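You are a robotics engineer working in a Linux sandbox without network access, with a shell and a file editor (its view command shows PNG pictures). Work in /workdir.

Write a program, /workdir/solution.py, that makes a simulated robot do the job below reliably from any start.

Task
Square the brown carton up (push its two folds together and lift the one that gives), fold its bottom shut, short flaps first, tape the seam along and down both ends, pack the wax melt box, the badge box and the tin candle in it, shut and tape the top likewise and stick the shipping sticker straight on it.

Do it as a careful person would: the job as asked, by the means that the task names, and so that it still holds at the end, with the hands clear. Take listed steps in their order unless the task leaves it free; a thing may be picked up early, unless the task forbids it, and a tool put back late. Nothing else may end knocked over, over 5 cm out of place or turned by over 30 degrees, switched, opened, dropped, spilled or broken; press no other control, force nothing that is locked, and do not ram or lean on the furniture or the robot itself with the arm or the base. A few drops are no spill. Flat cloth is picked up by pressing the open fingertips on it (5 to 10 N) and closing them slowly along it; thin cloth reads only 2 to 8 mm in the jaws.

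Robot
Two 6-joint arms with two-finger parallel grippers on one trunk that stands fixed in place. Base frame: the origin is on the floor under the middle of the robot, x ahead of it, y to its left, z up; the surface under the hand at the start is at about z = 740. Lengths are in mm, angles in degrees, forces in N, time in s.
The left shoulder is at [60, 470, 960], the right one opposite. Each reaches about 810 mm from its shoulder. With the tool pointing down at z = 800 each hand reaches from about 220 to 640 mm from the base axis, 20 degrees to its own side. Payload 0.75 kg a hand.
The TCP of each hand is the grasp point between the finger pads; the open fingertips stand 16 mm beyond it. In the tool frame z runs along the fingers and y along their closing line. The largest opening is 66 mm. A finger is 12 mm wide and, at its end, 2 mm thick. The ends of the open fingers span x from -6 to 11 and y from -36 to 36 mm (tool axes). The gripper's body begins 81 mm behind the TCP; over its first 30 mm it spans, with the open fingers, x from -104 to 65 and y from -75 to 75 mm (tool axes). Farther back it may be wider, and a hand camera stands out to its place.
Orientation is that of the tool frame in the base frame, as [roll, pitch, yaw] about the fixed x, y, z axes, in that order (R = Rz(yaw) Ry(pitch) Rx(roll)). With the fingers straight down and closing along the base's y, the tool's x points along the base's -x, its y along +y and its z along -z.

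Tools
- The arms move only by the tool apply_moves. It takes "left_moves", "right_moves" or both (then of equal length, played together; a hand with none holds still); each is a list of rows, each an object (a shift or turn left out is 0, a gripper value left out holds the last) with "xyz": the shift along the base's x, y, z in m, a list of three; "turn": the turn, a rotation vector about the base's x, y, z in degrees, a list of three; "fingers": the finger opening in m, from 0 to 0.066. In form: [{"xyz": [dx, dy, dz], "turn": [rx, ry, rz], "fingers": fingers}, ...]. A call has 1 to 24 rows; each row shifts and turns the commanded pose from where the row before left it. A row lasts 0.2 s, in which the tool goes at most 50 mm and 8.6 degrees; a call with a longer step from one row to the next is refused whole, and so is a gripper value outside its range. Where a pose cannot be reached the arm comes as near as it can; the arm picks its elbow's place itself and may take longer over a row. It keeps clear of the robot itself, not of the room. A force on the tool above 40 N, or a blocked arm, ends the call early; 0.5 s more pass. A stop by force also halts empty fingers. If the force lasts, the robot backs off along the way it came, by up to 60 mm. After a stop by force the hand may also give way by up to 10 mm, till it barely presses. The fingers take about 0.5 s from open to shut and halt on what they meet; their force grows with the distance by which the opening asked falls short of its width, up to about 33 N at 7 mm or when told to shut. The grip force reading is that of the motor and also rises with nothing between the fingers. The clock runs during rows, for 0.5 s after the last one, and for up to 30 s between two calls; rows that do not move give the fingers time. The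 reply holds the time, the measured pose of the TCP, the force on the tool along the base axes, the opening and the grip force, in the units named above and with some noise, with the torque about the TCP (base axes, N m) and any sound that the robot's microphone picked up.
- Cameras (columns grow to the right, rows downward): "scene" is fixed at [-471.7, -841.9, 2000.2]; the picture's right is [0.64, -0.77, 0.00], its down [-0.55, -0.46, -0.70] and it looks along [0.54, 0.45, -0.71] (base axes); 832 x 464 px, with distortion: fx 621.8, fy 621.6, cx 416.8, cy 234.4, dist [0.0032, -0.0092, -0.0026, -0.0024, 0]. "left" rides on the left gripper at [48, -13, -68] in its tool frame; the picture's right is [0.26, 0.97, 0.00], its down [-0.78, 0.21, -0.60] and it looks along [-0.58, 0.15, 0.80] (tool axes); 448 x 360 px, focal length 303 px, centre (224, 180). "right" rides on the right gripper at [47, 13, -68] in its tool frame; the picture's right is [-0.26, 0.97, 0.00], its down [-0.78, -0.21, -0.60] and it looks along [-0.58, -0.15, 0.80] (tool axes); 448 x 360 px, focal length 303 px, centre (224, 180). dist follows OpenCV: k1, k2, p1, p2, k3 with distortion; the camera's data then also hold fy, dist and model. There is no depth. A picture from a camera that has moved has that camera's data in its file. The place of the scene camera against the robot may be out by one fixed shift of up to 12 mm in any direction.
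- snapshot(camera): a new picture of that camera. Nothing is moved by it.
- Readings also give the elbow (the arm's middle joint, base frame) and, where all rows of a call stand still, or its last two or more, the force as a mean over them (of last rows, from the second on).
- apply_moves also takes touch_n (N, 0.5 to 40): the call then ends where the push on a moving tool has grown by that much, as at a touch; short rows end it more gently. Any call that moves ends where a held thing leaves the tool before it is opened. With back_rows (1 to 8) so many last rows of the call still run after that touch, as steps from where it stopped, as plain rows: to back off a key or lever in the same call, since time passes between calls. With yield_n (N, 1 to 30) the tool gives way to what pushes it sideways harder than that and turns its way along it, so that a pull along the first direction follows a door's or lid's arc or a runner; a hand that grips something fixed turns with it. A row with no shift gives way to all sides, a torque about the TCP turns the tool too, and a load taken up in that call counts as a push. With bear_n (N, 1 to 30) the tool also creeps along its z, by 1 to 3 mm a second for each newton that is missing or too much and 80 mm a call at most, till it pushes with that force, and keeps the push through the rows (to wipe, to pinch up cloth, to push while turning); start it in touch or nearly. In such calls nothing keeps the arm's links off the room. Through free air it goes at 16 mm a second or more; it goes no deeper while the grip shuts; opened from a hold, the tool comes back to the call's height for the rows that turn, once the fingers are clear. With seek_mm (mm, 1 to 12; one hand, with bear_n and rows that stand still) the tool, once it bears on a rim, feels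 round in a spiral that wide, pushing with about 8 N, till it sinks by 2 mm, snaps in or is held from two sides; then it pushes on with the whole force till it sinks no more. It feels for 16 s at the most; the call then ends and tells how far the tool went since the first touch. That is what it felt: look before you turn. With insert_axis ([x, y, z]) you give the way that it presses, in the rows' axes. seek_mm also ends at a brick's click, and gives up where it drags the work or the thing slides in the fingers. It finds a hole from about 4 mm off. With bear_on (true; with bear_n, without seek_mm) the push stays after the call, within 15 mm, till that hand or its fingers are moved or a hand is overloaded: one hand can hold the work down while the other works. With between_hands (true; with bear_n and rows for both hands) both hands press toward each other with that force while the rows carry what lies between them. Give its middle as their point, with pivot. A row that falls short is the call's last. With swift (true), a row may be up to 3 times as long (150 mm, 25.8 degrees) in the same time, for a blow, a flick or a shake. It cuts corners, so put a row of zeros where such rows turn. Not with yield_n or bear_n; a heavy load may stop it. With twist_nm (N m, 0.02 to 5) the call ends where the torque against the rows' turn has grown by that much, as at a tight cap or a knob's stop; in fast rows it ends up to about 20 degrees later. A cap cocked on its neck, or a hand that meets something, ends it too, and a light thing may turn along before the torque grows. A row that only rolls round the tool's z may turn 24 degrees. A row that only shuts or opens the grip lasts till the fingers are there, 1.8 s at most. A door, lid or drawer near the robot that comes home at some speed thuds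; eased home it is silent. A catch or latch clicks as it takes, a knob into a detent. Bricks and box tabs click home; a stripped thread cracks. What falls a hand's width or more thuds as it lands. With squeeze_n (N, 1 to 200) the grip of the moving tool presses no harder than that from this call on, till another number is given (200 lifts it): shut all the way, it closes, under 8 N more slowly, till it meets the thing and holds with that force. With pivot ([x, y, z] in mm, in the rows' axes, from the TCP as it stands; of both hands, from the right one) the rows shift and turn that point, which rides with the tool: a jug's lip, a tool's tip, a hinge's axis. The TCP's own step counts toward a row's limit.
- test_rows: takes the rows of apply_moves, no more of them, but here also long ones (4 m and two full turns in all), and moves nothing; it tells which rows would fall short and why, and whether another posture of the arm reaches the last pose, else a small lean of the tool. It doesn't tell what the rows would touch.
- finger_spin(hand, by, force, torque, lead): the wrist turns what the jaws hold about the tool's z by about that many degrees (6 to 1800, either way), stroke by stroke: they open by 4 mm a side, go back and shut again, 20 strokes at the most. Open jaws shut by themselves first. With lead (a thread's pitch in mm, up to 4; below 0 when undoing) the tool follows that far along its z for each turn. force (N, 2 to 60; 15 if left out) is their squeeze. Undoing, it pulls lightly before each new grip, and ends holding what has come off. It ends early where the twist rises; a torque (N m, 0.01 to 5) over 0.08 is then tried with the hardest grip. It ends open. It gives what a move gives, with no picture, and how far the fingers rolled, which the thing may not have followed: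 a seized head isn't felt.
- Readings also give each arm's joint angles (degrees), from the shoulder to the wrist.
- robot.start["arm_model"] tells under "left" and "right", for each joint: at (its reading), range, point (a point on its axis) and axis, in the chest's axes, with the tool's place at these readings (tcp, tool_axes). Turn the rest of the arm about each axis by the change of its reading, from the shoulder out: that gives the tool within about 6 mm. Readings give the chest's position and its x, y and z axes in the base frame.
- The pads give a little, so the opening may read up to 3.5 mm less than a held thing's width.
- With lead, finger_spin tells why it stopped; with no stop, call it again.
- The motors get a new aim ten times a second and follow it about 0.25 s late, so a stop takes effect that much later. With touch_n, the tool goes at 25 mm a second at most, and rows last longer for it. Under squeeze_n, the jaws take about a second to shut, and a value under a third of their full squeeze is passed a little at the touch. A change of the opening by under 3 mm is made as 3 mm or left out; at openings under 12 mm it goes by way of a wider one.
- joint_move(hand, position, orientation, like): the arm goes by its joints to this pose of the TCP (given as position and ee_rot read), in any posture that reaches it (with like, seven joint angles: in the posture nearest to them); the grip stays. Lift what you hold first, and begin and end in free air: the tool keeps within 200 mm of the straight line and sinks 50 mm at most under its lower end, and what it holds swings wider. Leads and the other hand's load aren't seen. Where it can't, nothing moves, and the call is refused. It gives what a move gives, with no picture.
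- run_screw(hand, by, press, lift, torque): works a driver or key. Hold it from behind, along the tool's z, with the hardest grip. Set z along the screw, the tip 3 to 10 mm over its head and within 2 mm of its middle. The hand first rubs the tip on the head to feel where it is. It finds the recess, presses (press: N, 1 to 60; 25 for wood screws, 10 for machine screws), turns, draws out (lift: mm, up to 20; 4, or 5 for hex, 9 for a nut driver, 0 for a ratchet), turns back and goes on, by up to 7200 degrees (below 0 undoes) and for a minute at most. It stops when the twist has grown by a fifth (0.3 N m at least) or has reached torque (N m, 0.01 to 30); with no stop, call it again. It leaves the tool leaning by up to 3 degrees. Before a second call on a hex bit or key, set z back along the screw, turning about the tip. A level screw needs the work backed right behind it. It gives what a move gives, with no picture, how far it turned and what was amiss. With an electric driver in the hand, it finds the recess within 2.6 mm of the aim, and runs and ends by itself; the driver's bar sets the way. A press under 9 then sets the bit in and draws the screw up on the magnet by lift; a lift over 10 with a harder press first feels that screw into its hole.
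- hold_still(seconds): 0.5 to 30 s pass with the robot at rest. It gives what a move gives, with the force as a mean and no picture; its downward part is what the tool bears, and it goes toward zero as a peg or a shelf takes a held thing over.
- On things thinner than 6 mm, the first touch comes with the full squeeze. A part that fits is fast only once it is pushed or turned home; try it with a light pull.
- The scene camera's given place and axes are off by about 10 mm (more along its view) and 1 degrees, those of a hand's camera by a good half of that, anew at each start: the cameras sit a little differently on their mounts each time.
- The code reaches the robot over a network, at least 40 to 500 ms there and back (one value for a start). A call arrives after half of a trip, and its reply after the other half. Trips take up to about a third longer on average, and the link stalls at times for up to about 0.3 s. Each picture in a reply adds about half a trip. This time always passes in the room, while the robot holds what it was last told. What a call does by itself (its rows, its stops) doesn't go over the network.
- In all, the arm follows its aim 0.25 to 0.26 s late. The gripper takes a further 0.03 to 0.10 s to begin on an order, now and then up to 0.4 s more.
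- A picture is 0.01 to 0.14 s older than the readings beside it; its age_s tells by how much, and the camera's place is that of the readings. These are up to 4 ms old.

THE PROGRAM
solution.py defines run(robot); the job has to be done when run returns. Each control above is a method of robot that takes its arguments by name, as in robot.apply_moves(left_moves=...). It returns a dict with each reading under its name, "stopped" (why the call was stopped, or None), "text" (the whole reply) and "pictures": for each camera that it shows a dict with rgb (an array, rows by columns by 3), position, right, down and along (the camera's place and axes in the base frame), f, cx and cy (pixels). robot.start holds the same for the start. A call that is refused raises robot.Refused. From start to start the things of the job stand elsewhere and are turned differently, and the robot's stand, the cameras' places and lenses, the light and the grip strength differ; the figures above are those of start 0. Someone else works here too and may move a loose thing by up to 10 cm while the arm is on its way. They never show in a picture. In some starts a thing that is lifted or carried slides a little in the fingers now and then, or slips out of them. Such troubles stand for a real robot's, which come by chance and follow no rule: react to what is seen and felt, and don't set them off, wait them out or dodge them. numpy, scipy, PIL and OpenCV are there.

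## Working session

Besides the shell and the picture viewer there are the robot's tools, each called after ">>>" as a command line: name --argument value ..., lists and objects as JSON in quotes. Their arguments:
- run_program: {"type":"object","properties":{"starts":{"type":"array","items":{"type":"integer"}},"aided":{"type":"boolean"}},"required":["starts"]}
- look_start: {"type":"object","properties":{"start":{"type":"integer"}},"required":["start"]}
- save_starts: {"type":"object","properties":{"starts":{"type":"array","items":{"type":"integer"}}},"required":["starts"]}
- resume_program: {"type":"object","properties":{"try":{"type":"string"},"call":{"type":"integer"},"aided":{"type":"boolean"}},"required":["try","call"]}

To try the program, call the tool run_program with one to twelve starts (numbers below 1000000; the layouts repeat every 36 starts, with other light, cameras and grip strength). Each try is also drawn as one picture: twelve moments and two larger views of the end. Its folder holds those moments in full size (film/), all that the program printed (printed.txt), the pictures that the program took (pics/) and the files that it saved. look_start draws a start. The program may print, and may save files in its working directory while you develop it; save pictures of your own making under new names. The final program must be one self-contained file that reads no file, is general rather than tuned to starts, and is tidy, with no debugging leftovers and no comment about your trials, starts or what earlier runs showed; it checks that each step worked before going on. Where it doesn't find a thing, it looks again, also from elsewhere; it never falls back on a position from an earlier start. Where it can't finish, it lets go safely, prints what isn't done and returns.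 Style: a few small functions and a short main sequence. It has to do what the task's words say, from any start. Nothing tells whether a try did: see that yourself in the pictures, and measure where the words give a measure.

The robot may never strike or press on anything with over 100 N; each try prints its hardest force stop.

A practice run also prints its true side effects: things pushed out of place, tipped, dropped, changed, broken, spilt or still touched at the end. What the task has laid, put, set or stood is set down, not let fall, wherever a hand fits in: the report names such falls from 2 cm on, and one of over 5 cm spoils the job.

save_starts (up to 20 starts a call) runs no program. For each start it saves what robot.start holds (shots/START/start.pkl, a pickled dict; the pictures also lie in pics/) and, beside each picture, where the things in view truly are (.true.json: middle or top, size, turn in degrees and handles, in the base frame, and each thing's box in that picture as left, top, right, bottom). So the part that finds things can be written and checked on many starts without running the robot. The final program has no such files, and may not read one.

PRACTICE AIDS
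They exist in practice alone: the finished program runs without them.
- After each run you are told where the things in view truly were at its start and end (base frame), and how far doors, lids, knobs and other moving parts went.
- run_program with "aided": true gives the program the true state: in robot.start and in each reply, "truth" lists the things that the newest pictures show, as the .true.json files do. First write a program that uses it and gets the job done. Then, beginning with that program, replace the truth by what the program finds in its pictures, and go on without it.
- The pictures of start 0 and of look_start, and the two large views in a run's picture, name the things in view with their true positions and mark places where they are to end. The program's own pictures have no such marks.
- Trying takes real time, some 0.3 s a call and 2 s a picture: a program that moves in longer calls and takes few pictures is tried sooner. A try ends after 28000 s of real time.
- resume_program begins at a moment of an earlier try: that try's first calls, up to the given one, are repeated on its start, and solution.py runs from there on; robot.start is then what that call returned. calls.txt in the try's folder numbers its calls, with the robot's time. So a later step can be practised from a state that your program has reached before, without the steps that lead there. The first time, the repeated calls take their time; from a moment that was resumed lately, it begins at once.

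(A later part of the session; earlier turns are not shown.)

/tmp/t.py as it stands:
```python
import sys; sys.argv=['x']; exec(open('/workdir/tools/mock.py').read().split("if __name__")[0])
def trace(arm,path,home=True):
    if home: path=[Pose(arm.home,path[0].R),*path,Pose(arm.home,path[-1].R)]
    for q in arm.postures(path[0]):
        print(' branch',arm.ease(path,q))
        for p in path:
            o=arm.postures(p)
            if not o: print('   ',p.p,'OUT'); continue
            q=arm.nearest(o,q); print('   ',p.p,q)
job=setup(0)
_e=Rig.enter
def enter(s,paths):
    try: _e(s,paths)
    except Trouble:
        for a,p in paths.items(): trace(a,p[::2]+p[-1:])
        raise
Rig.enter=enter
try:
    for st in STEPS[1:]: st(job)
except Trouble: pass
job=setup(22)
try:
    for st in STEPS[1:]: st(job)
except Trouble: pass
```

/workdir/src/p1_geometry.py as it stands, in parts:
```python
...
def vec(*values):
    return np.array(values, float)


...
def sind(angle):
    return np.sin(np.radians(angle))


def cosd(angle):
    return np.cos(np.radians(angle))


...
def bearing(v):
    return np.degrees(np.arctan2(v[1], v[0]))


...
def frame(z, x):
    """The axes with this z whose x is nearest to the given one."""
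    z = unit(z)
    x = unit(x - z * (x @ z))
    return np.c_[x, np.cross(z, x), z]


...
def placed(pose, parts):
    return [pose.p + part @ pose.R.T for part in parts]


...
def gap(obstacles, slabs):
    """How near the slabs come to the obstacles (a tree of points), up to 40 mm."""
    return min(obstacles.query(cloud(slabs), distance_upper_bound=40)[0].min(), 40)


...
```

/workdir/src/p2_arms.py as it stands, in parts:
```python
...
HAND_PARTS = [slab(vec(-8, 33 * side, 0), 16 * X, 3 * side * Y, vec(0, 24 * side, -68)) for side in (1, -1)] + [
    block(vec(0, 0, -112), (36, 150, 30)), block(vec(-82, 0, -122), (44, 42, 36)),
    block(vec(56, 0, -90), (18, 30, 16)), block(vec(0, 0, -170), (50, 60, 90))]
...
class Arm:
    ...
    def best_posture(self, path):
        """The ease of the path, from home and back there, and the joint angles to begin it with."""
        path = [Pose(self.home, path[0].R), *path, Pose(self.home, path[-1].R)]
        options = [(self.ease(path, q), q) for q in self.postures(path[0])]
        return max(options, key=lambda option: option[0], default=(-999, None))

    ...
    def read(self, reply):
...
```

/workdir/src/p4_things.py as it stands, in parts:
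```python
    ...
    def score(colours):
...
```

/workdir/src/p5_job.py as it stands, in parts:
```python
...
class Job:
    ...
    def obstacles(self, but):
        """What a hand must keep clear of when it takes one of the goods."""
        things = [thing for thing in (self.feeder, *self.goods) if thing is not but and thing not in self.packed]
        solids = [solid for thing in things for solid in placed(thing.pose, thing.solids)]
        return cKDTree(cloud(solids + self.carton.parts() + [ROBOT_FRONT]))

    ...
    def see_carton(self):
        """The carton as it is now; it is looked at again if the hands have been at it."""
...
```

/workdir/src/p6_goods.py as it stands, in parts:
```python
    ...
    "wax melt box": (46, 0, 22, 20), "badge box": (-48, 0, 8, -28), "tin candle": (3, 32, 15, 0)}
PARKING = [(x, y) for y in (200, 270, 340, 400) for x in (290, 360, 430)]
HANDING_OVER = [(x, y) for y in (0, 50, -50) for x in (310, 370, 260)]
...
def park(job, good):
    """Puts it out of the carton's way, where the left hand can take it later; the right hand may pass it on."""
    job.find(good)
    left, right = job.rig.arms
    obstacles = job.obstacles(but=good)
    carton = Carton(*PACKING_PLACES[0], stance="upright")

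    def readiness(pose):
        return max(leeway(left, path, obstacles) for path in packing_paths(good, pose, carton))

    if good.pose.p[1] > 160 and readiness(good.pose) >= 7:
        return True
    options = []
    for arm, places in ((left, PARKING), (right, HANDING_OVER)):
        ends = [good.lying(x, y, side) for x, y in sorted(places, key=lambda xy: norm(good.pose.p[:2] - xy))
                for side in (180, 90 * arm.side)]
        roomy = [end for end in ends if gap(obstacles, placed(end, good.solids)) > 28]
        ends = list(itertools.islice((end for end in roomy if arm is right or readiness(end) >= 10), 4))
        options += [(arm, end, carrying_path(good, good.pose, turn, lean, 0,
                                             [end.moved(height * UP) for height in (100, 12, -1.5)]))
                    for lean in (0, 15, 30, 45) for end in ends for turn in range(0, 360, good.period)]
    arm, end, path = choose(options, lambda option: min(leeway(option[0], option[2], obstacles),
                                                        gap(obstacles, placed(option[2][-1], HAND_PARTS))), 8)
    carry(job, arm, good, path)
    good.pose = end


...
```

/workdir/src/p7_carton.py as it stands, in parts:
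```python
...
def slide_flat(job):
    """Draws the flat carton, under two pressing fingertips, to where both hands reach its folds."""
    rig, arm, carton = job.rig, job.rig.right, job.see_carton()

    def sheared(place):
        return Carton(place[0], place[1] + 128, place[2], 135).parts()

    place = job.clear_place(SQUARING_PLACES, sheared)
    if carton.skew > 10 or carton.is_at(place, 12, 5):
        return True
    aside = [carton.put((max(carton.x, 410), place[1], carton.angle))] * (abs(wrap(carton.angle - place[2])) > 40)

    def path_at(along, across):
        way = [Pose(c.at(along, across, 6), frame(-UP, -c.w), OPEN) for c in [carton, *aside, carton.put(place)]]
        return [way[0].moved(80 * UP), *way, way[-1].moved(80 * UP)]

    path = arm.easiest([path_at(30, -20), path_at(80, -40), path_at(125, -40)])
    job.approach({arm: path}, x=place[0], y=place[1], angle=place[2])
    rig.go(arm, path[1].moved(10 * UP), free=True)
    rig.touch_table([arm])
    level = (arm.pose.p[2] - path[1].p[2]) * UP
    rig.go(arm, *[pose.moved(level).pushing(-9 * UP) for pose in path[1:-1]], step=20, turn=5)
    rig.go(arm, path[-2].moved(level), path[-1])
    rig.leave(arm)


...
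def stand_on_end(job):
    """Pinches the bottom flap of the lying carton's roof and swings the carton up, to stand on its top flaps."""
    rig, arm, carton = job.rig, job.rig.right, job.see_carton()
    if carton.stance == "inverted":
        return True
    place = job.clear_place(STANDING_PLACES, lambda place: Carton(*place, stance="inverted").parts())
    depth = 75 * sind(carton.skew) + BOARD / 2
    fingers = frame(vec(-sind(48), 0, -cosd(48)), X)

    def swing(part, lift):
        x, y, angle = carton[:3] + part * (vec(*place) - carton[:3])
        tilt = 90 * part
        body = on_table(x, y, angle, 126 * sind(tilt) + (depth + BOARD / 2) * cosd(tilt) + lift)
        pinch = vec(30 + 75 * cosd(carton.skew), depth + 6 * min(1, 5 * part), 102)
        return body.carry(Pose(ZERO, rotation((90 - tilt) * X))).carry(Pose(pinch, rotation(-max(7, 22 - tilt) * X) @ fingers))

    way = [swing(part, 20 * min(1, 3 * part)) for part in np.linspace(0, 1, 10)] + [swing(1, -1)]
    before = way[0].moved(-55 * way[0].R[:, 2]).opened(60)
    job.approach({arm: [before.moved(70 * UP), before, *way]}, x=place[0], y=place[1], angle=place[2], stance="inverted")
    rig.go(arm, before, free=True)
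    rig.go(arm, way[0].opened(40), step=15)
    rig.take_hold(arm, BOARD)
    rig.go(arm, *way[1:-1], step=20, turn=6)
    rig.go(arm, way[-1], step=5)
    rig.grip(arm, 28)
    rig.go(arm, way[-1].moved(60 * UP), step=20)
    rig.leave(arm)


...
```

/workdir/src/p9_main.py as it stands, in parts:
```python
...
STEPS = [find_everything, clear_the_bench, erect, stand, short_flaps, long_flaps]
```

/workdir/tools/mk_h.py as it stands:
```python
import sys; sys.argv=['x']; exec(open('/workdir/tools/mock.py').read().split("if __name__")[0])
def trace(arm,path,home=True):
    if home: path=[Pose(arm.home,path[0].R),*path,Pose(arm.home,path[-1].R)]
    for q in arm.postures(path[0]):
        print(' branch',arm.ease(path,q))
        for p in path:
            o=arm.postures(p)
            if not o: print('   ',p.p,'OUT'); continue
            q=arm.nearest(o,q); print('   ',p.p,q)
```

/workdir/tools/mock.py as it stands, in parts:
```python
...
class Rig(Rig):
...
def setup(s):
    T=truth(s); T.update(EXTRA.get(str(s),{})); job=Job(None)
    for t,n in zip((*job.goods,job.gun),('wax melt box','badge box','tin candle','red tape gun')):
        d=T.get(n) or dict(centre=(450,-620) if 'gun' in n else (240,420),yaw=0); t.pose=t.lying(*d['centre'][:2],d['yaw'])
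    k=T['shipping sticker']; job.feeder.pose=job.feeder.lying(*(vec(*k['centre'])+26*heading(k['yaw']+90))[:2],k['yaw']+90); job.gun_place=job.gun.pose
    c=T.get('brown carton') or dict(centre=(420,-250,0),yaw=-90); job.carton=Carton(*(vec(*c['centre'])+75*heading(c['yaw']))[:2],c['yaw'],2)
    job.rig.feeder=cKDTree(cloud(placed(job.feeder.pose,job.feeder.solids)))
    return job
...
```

```bash
cd /workdir; python3 - <<'E'
p=open('src/p7_carton.py').read()
p=p.replace('''    rig, arm, carton = job.rig, job.rig.right, job.see_carton()
    if carton.stance == "inverted":''','''    rig, arm, carton = job.rig, job.rig.left, job.see_carton()
    if carton.stance == "inverted":''').replace("frame(vec(-sind(48), 0, -cosd(48)), X)","frame(vec(sind(50), 0, -cosd(50)), -X)").replace("vec(30 + 75 * cosd(carton.skew)","vec(75 * cosd(carton.skew) - 28").replace("max(7, 22 - tilt)","max(7, 25 - tilt)")
open('src/p7_carton.py','w').write(p)
E
cp tools/mk_h.py /tmp/t.py; cat >> /tmp/t.py <<'E'
_ch=choose
def choose(o,score,enough):
    o=list(o)
    if isinstance(o[0],tuple) and isinstance(o[0][0],Arm):
        r=_ch(o,score,enough); print('chosen',score(r))
        if score(r)<8:
            ob=job.obstacles(but=job.goods[0])
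            for x in o:
                if x[0].name=='left': print(x[1].p[:2],round(bearing(x[1].R[:,0])),round(np.degrees(np.arccos(min(1,-x[2][1].R[2,2])))),round(bearing(x[2][1].R[:,0])),'ease %.0f pick %.0f place %.0f'%(x[0].best_posture(x[2])[0],gap(ob,placed(x[2][1],HAND_PARTS)),gap(ob,placed(x[2][-1],HAND_PARTS))))
    return _ch(o,score,enough)
job=setup(22)
try: STEPS[1](job)
except Trouble: pass
E
python3 /tmp/t.py
```

```text
chosen 28.102192205457925
chosen 15.279122570624054
chosen -999
```

```bash
cd /workdir; python3 - <<'E'
p=open('src/p6_goods.py').read()
p=p.replace('PARKING = [(x, y) for y in (200, 270, 340, 400) for x in (290, 360, 430)]','PARKING = [(x, y) for y in range(185, 400, 35) for x in range(265, 520 if y > 310 else 450, 35)]')
p=p.replace("for side in (180, 90 * arm.side)]","for side in (180, 135 * arm.side, 90 * arm.side)]")
p=p.replace('''        roomy = [end for end in ends if gap(obstacles, placed(end, good.solids)) > 28]
''','''        roomy = (end for end in ends if gap(obstacles, placed(end, good.solids)) > 25)
''')
open('src/p6_goods.py','w').write(p)
E
timeout 550 python3 tools/mock.py 2>&1 | cut -c1-150 | grep -v "place \[ 3[67]"
```

```text
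0 FAIL stand the left arm cannot follow its path
0 1s
1 FAIL stand the left arm cannot follow its path
1 1s
2 FAIL stand the left arm cannot follow its path
2 1s
3 FAIL stand the left arm cannot follow its path
3 1s
4 FAIL stand the left arm cannot follow its path
4 1s
5 FAIL stand the left arm cannot follow its path
5 1s
6 FAIL stand the left arm cannot follow its path
6 1s
7 FAIL stand the left arm cannot follow its path
7 2s
8 FAIL stand the left arm cannot follow its path
8 1s 
    park l platform 1 [231. -15. 752.] 
    slide_flat place [ 340 -357  -90] 0  
    square_up l ease 0 (([ 340., -176.,  744.]), ([62., 70., 37., 24., 43., 48.])) 
    square_up l feeder 7 
9 FAIL stand the left arm cannot follow its path
9 3s 
10 FAIL stand the left arm cannot follow its path
10 1s
11 FAIL stand the left arm cannot follow its path
11 1s
12 FAIL stand the left arm cannot follow its path
12 1s 
    park l feeder 9 
13 FAIL stand the left arm cannot follow its path
13 2s 
    slide_flat place [ 350 -335  -90] 0 
14 FAIL stand the left arm cannot follow its path
14 1s
15 FAIL stand the left arm cannot follow its path
15 1s
16 FAIL stand the left arm cannot follow its path
16 1s
17 FAIL stand the left arm cannot follow its path
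17 1s
18 FAIL stand the left arm cannot follow its path
18 1s
19 FAIL stand the left arm cannot follow its path
19 1s
20 FAIL stand the left arm cannot follow its path
20 1s 
    slide_flat place [ 355 -324  -90] 0 
21 FAIL stand the left arm cannot follow its path
21 1s
22 FAIL stand the left arm cannot follow its path
22 2s 
    park l ease 2 (([571.,  31., 752.]), ([ 47.,  68.,  37., -25.,  55.,  54.]))
23 FAIL stand the left arm cannot follow its path
23 2s 
    park r feeder 5 
24 FAIL stand the left arm cannot follow its path
24 2s 
    park l feeder 9  
    square_up l feeder 7 
25 FAIL stand the left arm cannot follow its path
25 1s
26 FAIL stand the left arm cannot follow its path
26 1s
27 FAIL stand the left arm cannot follow its path
27 1s
28 FAIL stand the left arm cannot follow its path
28 0s
29 FAIL stand the left arm cannot follow its path
29 1s
30 FAIL stand the left arm cannot follow its path
30 1s 
    park l platform -13 [272. 325. 793.] 
    slide_flat r ease 3 (([426.,  -3., 826.]), ([ 52.,  62.,  28.,   0.,  89., -36.]))
31 FAIL stand the left arm cannot follow its path
31 2s
32 FAIL stand the left arm cannot follow its path
32 3s
33 FAIL stand the left arm cannot follow its path
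33 1s
34 FAIL stand the left arm cannot follow its path
34 2s
35 FAIL stand the left arm cannot follow its path
35 2s
```

```bash
cd /workdir; cp tools/mk_h.py /tmp/t.py; cat >> /tmp/t.py <<'E'
job=setup(0)
_e=Rig.enter
def enter(s,paths):
    try: _e(s,paths)
    except Trouble:
        for a,p in paths.items(): trace(a,p[::2]+p[-1:])
        raise
Rig.enter=enter
try:
    for st in STEPS[1:]: st(job)
except Trouble: pass
E
cp /tmp/t.py tools/why.py; python3 /tmp/t.py
```

```text
 branch -236.1353574085283
    [ 340.  220. 1030.] [ 29. -25. 149. 125.  28. 155.]
    [ 241. -141.  980.] [ 83.  28.  94.  67. -32. 235.]
    [ 273. -183.  895.] [ 80.  45.  82.  57. -32. 245.]
    [ 298. -171.  983.] [ 79.  36.  78.  83. -30. 220.]
    [ 332. -150. 1030.] [ 73.  31.  70. 130. -30. 189.]
    [ 366. -119. 1038.] [ 66.  28.  68. 161. -33. 175.]
    [ 395.  -80. 1013.] [ 57.  26.  75. 188. -30. 166.]
    [406. -59. 967.] [ 53.  26.  83. 209. -24. 153.]
    [406. -59. 967.] [ 53.  26.  83. 209. -24. 153.]
    [ 340.  220. 1030.] [ 24. -20. 129. 231. -43. 115.]
 branch -69.57614452931972
    [ 340.  220. 1030.] [ 29. -25. 149. -55. -28. -25.]
    [ 241. -141.  980.] [  83.   28.   94. -113.   32.   55.]
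    [ 273. -183.  895.] [  80.   45.   82. -123.   32.   65.]
    [ 298. -171.  983.] [ 79.  36.  78. -97.  30.  40.]
    [ 332. -150. 1030.] [ 73.  31.  70. -50.  30.   9.]
    [ 366. -119. 1038.] [ 66.  28.  68. -19.  33.  -5.]
    [ 395.  -80. 1013.] [ 57.  26.  75.   8.  30. -14.]
    [406. -59. 967.] [ 53.  26.  83.  29.  24. -27.]
    [406. -59. 967.] [ 53.  26.  83.  29.  24. -27.]
    [ 340.  220. 1030.] [ 24. -20. 129.  51.  43. -65.]
```

```bash
cd /workdir; ls src tools; wc -l src/*.py; cat src/p1_geometry.py src/p2_arms.py
```

```text
src:
p1_geometry.py
p2_arms.py
p3_vision.py
p4_things.py
p5_job.py
p6_goods.py
p7_carton.py
p8_tape.py
p9_main.py

tools:
base.py
base_old.py
bd
cal1.py
cal2.py
colstat.py
crop.py
dev.py
dry
e1.py
e10.py
e11.py
e12.py
e13.py
e14.py
e15.py
e16.py
e17.py
e18.py
e19.py
e2.py
e20.py
e21.py
e22.py
e23.py
e24.py
e25.py
e26.py
e27.py
e28.py
e29.py
e3.py
e30.py
e31.py
e32.py
e33.py
e34.py
e35.py
e36.py
e37.py
e38.py
e39.py
e4.py
e40.py
e41.py
e42.py
e43.py
e44.py
e45.py
e46.py
e47.py
e48.py
e49.py
e5.py
e50.py
e51.py
e52.py
e53.py
e54.py
e55.py
e6.py
e7.py
e8.py
e9.py
fric.py
fric2.py
kfit.py
layouts.py
lg
mk
mk_h.py
mock.py
o2.py
off.py
ortho.py
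sheet.py
show.py
tp.py
vis.py
why.py
x1.py
  154 src/p1_geometry.py
  269 src/p2_arms.py
  117 src/p3_vision.py
  251 src/p4_things.py
  139 src/p5_job.py
   89 src/p6_goods.py
  204 src/p7_carton.py
   32 src/p8_tape.py
   29 src/p9_main.py
 1284 total
"""Erects, packs, tapes and labels the brown carton with two arms.

Lengths are in mm, angles in degrees and forces in N, all in the base frame.
"""
import itertools
from typing import NamedTuple

import cv2
import numpy as np
from scipy.ndimage import binary_fill_holes, map_coordinates
from scipy.optimize import least_squares
from scipy.sparse import coo_matrix
from scipy.sparse.csgraph import connected_components
from scipy.spatial import cKDTree
from scipy.spatial.transform import Rotation


class Trouble(Exception):
    """A step could not be done."""


# ---------------------------------------------------------------- geometry

def vec(*values):
    return np.array(values, float)


X, Y, UP = np.eye(3)
ZERO = np.zeros(3)
TABLE = 740.0
norm = np.linalg.norm


def unit(v):
    return np.asarray(v, float) / norm(v)


def sind(angle):
    return np.sin(np.radians(angle))


def cosd(angle):
    return np.cos(np.radians(angle))


def wrap(angle, period=360):
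    return (angle + period / 2) % period - period / 2


def heading(angle):
    return vec(cosd(angle), sind(angle), 0)


def bearing(v):
    return np.degrees(np.arctan2(v[1], v[0]))


def rotation(vector):
    return cv2.Rodrigues(np.radians(vector))[0]


def rotvec(R):
    return Rotation.from_matrix(R).as_rotvec(degrees=True)


def frame(z, x):
    """The axes with this z whose x is nearest to the given one."""
    z = unit(z)
    x = unit(x - z * (x @ z))
    return np.c_[x, np.cross(z, x), z]


def leaning(towards, angle):
    """The direction of downward fingers whose wrist leans towards one side."""
    return -towards * sind(angle) - UP * cosd(angle)


class Pose(NamedTuple):
    """A place and axes; for a hand, those of the point between its fingertips."""
    p: np.ndarray
    R: np.ndarray
    fingers: float = None
    push: np.ndarray = ZERO

    def moved(self, shift):
        return self._replace(p=self.p + shift)

    def opened(self, fingers):
        return self._replace(fingers=fingers)

    def pushing(self, push):
        return self._replace(push=push)

    def carry(self, local):
        return Pose(self.p + self.R @ local.p, self.R @ local.R)

    def inverse(self):
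        return Pose(-self.R.T @ self.p, self.R.T)

    def towards(self, other, part):
        R = rotation(part * rotvec(other.R @ self.R.T)) @ self.R
        return Pose(self.p + part * (other.p - self.p), R, other.fingers,
                    self.push + part * (other.push - self.push))

    def steps_to(self, other, shift, turn):
        need = max(norm(other.p - self.p) / shift, norm(rotvec(other.R @ self.R.T)) / turn,
                   norm(other.push - self.push) / 3)
        return max(1, int(np.ceil(need - 1e-6)))



def on_table(x, y, angle, height=0):
    return Pose(vec(x, y, TABLE + height), rotation(angle * UP))


def slab(corner, a, b, c):
    return corner + np.array(list(itertools.product((0, 1), repeat=3))) @ np.array([a, b, c])


def block(centre, size):
    return slab(centre - vec(*size) / 2, *np.diag(size))


def drum(centre, radius, height):
    return np.array([centre + radius * heading(a) + z * UP for a in range(0, 360, 18) for z in (-height / 2, height / 2)])


def placed(pose, parts):
    return [pose.p + part @ pose.R.T for part in parts]


def cloud(slabs):
    """Points that fill the slabs."""
    points = []
    for corners in slabs:
        edges = corners[[4, 2, 1]] - corners[0]
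        blends = np.meshgrid(*[np.linspace(0, 1, int(norm(edge) / 9) + 2) for edge in edges])
        points.append(corners[0] + np.reshape(blends, (3, -1)).T @ edges)
    return np.vstack(points)


def gap(obstacles, slabs):
    """How near the slabs come to the obstacles (a tree of points), up to 40 mm."""
    return min(obstacles.query(cloud(slabs), distance_upper_bound=40)[0].min(), 40)


def choose(options, score, enough):
    """The first option that scores enough, or else the best."""
    scored = []
    for option in options:
        scored.append((score(option), option))
        if scored[-1][0] >= enough:
            break
    return max(scored, key=lambda pair: pair[0])[1]

# ---------------------------------------------------------------- arms

LIMITS = vec([-175, 175], [-104, 70], [2, 178], [-175, 175], [-105, 126], [-175, 175])
STIFFNESS = vec(72, 380, 300, 30, 115, 30)  # of the joints, N m per radian
UPPER_ARM, FOREARM, HAND, TIP = vec(60, 0, 300), 300, 216, 16
OPEN = 66
HAND_PARTS = [slab(vec(-8, 33 * side, 0), 16 * X, 3 * side * Y, vec(0, 24 * side, -68)) for side in (1, -1)] + [
    block(vec(0, 0, -112), (36, 150, 30)), block(vec(-82, 0, -122), (44, 42, 36)),
    block(vec(56, 0, -90), (18, 30, 16)), block(vec(0, 0, -170), (50, 60, 90))]
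ROBOT_FRONT = block(vec(160, 0, 790), (20, 1200, 90))


class Arm:
    """One arm's kinematics, with its calibration and its joints' sag, play and give."""

    def __init__(self, name, side, home):
        self.name, self.side, self.home = name, side, home
        self.shoulder = vec(60, 470 * side, 960)
        self.offsets, self.shift = np.zeros(6), ZERO
        self.mount = self.finger_mask = None
        self.drop_load()

    def drop_load(self):
        self.tool, self.weight, self.centre = ZERO, 0, ZERO

    def forward(self, q):
        R = rotation(-self.side * q[0] * UP) @ rotation(q[1] * Y)
        p = self.shoulder + R @ UPPER_ARM
        R = R @ rotation(q[2] * Y)
        p = p + FOREARM * R[:, 2]
        R = R @ rotation(-self.side * q[3] * UP) @ rotation(q[4] * Y) @ rotation(-self.side * q[5] * UP)
        return Pose(p + HAND * R[:, 2], R)

    def inverse(self, pose):
        """The joint angles of both wrist postures, or none beyond reach."""
        wrist = pose.p - HAND * pose.R[:, 2] - self.shoulder
        upper, kink = norm(UPPER_ARM), np.arctan2(UPPER_ARM[0], UPPER_ARM[2])
        cosine = (wrist @ wrist - upper ** 2 - FOREARM ** 2) / (2 * upper * FOREARM)
        if abs(cosine) > 1:
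            return []
        bend = np.arccos(cosine)
        lift = (np.arctan2(norm(wrist[:2]), wrist[2])
                - np.arctan2(FOREARM * np.sin(bend), upper + FOREARM * cosine))
        swing, lift, bend = bearing(wrist), np.degrees(lift - kink), np.degrees(bend + kink)
        M = (rotation(swing * UP) @ rotation((lift + bend) * Y)).T @ pose.R
        first, last = bearing(M[:, 2]), bearing(M[2] * [-1, 1, 1])
        tilt = np.degrees(np.arccos(np.clip(M[2, 2], -1, 1)))
        signs = vec(-self.side, 1, 1, -self.side, 1, -self.side)
        return [wrap(signs * vec(swing, lift, bend, first + flip, sign * tilt, last + flip))
                for flip, sign in ((0, 1), (180, -1))]

    def true(self, q):
        return self.forward(q + self.offsets).moved(self.shift)

    def postures(self, pose):
        return [q - self.offsets for q in self.inverse(pose.moved(-self.shift))]

    def nearest(self, options, q):
        if not options:
            raise Trouble(f"a place is out of the {self.name} arm's reach")
        return min((q + wrap(option - q) for option in options), key=lambda option: abs(option - q).sum())

    def ease(self, path, q):
        """How far the joints stay from their ends and from a straight wrist or elbow along a path."""
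        worst = np.inf
        for a, b in zip(path[:1] + path, path):
            count = a.steps_to(b, 50, 12)
            for k in range(1, count + 1):
                options = self.postures(a.towards(b, k / count))
                if not options:
                    return -999
                q = self.nearest(options, q)
                worst = min(worst, (q - LIMITS[:, 0]).min(), (LIMITS[:, 1] - q).min(), abs(q[4]) - 8, q[2] - 25)
        return worst

    def best_posture(self, path):
        """The ease of the path, from home and back there, and the joint angles to begin it with."""
        path = [Pose(self.home, path[0].R), *path, Pose(self.home, path[-1].R)]
        options = [(self.ease(path, q), q) for q in self.postures(path[0])]
        return max(options, key=lambda option: option[0], default=(-999, None))

    def easiest(self, paths):
        return choose(paths, lambda path: self.best_posture(path)[0], 10)

    def sag_and_play(self, q):
        pose = self.forward(q)
        reach = norm((pose.p - 116 * pose.R[:, 2] - self.shoulder)[:2]) / 1000
        return vec(0, 2.4 * reach, .4, 0, 0, 0), vec(.12, .33 + 1.05 * reach, .3, .2, .25, .12)

    def give(self, q, pose):
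        """How far the joints give under the pose's push and the load's weight."""
        force = pose.push + self.weight * UP
        if not force.any():
            return 0
        torque = np.cross(pose.R @ self.tool, pose.push) + np.cross(pose.R @ self.centre, self.weight * UP)
        here = self.forward(q)
        nudged = [self.forward(q + .01 * joint) for joint in np.eye(6)]
        work = vec(*[force @ (n.p - here.p) + torque @ np.radians(rotvec(n.R @ here.R.T)) for n in nudged])
        return np.degrees(work / 1000 / np.radians(.01) / STIFFNESS)

    def read(self, reply):
        R = Rotation.from_euler("xyz", reply[self.name + "_ee_rot"], degrees=True).as_matrix()
        tips = Pose(reply[self.name + "_position"] + TIP * R[:, 2], R)
        rough = np.delete(reply[self.name + "_joint angles"], 2)
        self.q = self.nearest(self.inverse(tips), rough) if rough[2] > 25 and abs(rough[4]) > 8 else rough
        self.pose = self.true(self.q)
        self.force = vec(*reply[self.name + "_contact_force"])
        self.torque = vec(*reply[self.name + "_ft_torque"])
        self.opening = reply[self.name + "_opening"]

    def settle(self, sent=None):
        """Takes the present pose as the goal, after a stop or a move by the joints."""
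        self.goal, self.wanted, self.turned_at = self.pose, self.q, self.q
        self.way, self.travel, self.bias = np.zeros((3, 6))
        self.sent = sent or self.forward(self.q)

    def command(self, pose):
        """What must be sent for the hand to come to rest at the pose, with its push."""
        q = self.wanted = self.nearest(self.postures(pose), self.wanted)
        change = q - self.turned_at
        moves = abs(change) > .1
        self.travel = np.where(moves, self.travel * (np.sign(change) == self.way) + abs(change), self.travel)
        self.way = np.where(moves, np.sign(change), self.way)
        self.turned_at = np.where(moves, q, self.turned_at)
        sag, play = self.sag_and_play(q)
        return self.forward(q - sag - self.bias + play * self.way + self.give(q, pose))

    def rows_to(self, target, count, fingers):
        tcp = [pose.p - TIP * pose.R[:, 2] for pose in (self.sent, target)]
        row = {"xyz": list((tcp[1] - tcp[0]) / count / 1000), "turn": list(rotvec(target.R @ self.sent.R.T) / count)}
        if fingers is not None:
            row["fingers"] = fingers / 1000
        self.sent = target
        return [row] * count

    def learn(self):
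        """Corrects for what is left of the error after a move through free air."""
        error = self.q - self.wanted
        if abs(error).max() < 1.5:
            self.bias = np.clip(self.bias + .7 * error * (self.travel > .8), -.8, .8)

    @property
    def lag(self):
        return self.goal.p - self.pose.p


class Rig:
    """The robot: moves its arms along paths of poses and takes pictures."""

    def __init__(self, robot):
        self.robot, self.heard = robot, ""
        self.left = Arm("left", 1, vec(340, 220, 1030))
        self.right = Arm("right", -1, vec(360, -400, 1030))
        self.arms = (self.left, self.right)
        self.scene_error, self.table_tones = np.zeros(6), {}
        self.take(robot.start)
        for arm in self.arms:
            arm.settle()
            picture = robot.start["pictures"][arm.name]
            arm.given_mount = arm.mount = arm.forward(arm.q).inverse().carry(camera_pose(picture))

    def take(self, reply):
        for arm in self.arms:
            arm.read(reply)
        self.heard += " ".join(line for line in reply["text"].split("\n") if line.startswith("heard"))

    def move(self, paths, step=40, turn=7, free=False, **options):
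        """Plays equally long paths for one or both arms; it is trouble if they end early."""
        rows = {arm: [] for arm in paths}
        for poses in zip(*paths.values()):
            count = max(arm.goal.steps_to(pose, step, turn) for arm, pose in zip(paths, poses))
            for k in range(1, count + 1):
                targets = [arm.command(arm.goal.towards(pose, k / count)) for arm, pose in zip(paths, poses)]
                split = max(arm.sent.steps_to(target, 46, 8.3) for arm, target in zip(paths, targets))
                for arm, pose, target in zip(paths, poses, targets):
                    rows[arm] += arm.rows_to(target, split, pose.fingers)
            for arm, pose in zip(paths, poses):
                arm.goal = pose.opened(None)
        for first in range(0, max(map(len, rows.values())), 24):
            batch = {arm.name + "_moves": rows[arm][first:first + 24] for arm in rows}
            reply = self.robot.apply_moves(**batch, **options)
            self.take(reply)
            stop = reply["stopped"] or ("out of reach" if "out of reach" in reply["text"] else None)
            if stop:
                for arm in self.arms if "measured one" in reply["text"] else paths:
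                    arm.settle()
                raise Trouble(f"a move was stopped: {stop}")
        if free:
            for arm in paths:
                arm.learn()

    def go(self, arm, *path, **options):
        self.move({arm: path}, **options)

    def grip(self, arm, fingers, **options):
        self.go(arm, *[arm.goal.opened(fingers)] * 5, **options)

    def take_hold(self, arm, width, squeeze=200):
        self.grip(arm, 0, squeeze_n=squeeze)
        self.check_hold(arm, width)

    def check_hold(self, arm, width):
        if not width - 5 < arm.opening < width + 4:
            raise Trouble(f"the {arm.name} hand has no proper hold")

    def wait(self, seconds):
        self.take(self.robot.hold_still(seconds=seconds))

    def jump(self, arm, q):
        """Goes by the joints, which is safe only high above the table; if need be with the wrist raised."""
        raised = [np.r_[0, -20, 100, arm.q[3:] + part * (q - arm.q)[3:]] for part in (0, .33, .67, 1)]
        for stops in ([q], raised + [q]):
            try:
                for stop in stops:
                    sent = arm.forward(stop - arm.sag_and_play(stop)[0])
                    angles = Rotation.from_matrix(sent.R).as_euler("xyz", degrees=True)
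                    self.take(self.robot.joint_move(hand=arm.name, position=list(sent.p - TIP * sent.R[:, 2]),
                                                    orientation=list(angles), like=list(np.insert(stop, 2, 0))))
                    arm.settle(sent)
                return
            except self.robot.Refused:
                continue
        raise Trouble(f"the {arm.name} arm finds no way to its next posture")

    def enter(self, paths):
        """Takes the hands to the first poses of their paths, in postures that can follow them."""
        for arm, path in paths.items():
            ease, q = arm.best_posture(path)
            if ease < 0:
                raise Trouble(f"the {arm.name} arm cannot follow its path")
            self.jump(arm, q)
        self.move({arm: path[:1] for arm, path in paths.items()}, free=True)

    def leave(self, *arms):
        self.move({arm: [Pose(arm.home, arm.goal.R, OPEN)] * 3 for arm in arms})

    def withdraw(self):
        """Lets go and backs both hands off from wherever they are."""
        for arm in self.arms:
            arm.drop_load()
            back = arm.pose.moved(-40 * arm.pose.R[:, 2])
            ways = [[arm.pose.opened(min(arm.opening + 14, OPEN))] * 4, [back], [back.moved(70 * UP)]]
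            for way in ways * int(norm(arm.pose.p - arm.home) > 150) + [[Pose(arm.home, arm.pose.R, OPEN)] * 3]:
                try:
                    self.go(arm, *way, step=25)
                except Trouble:
                    arm.settle()

    def touch_table(self, arms):
        """Lowers the hands until each stalls under a growing force; gives their heights then."""
        seen, heights = {arm: [] for arm in arms}, {}
        for _ in range(25):
            self.move({arm: [arm.goal.moved(-UP)] for arm in arms if arm not in heights})
            for arm in set(arms) - set(heights):
                seen[arm].append((arm.pose.p[2], arm.force[2]))
                z, force = np.transpose(seen[arm])
                rise = force[-1] - np.median(force[:-2]) if len(z) > 2 else 0
                if rise > 14 or rise > 5.5 and z[-3] - z[-1] < .6:
                    heights[arm] = z[-1]
            if len(heights) == len(arms):
                return heights
        raise Trouble("the table is not where it should be")

    def view(self, arm=None):
        """A new picture from that arm's camera, or else from the scene camera."""
        name = arm.name if arm else "scene"
        return View(self, arm, self.robot.snapshot(camera=name)["pictures"][name])
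```

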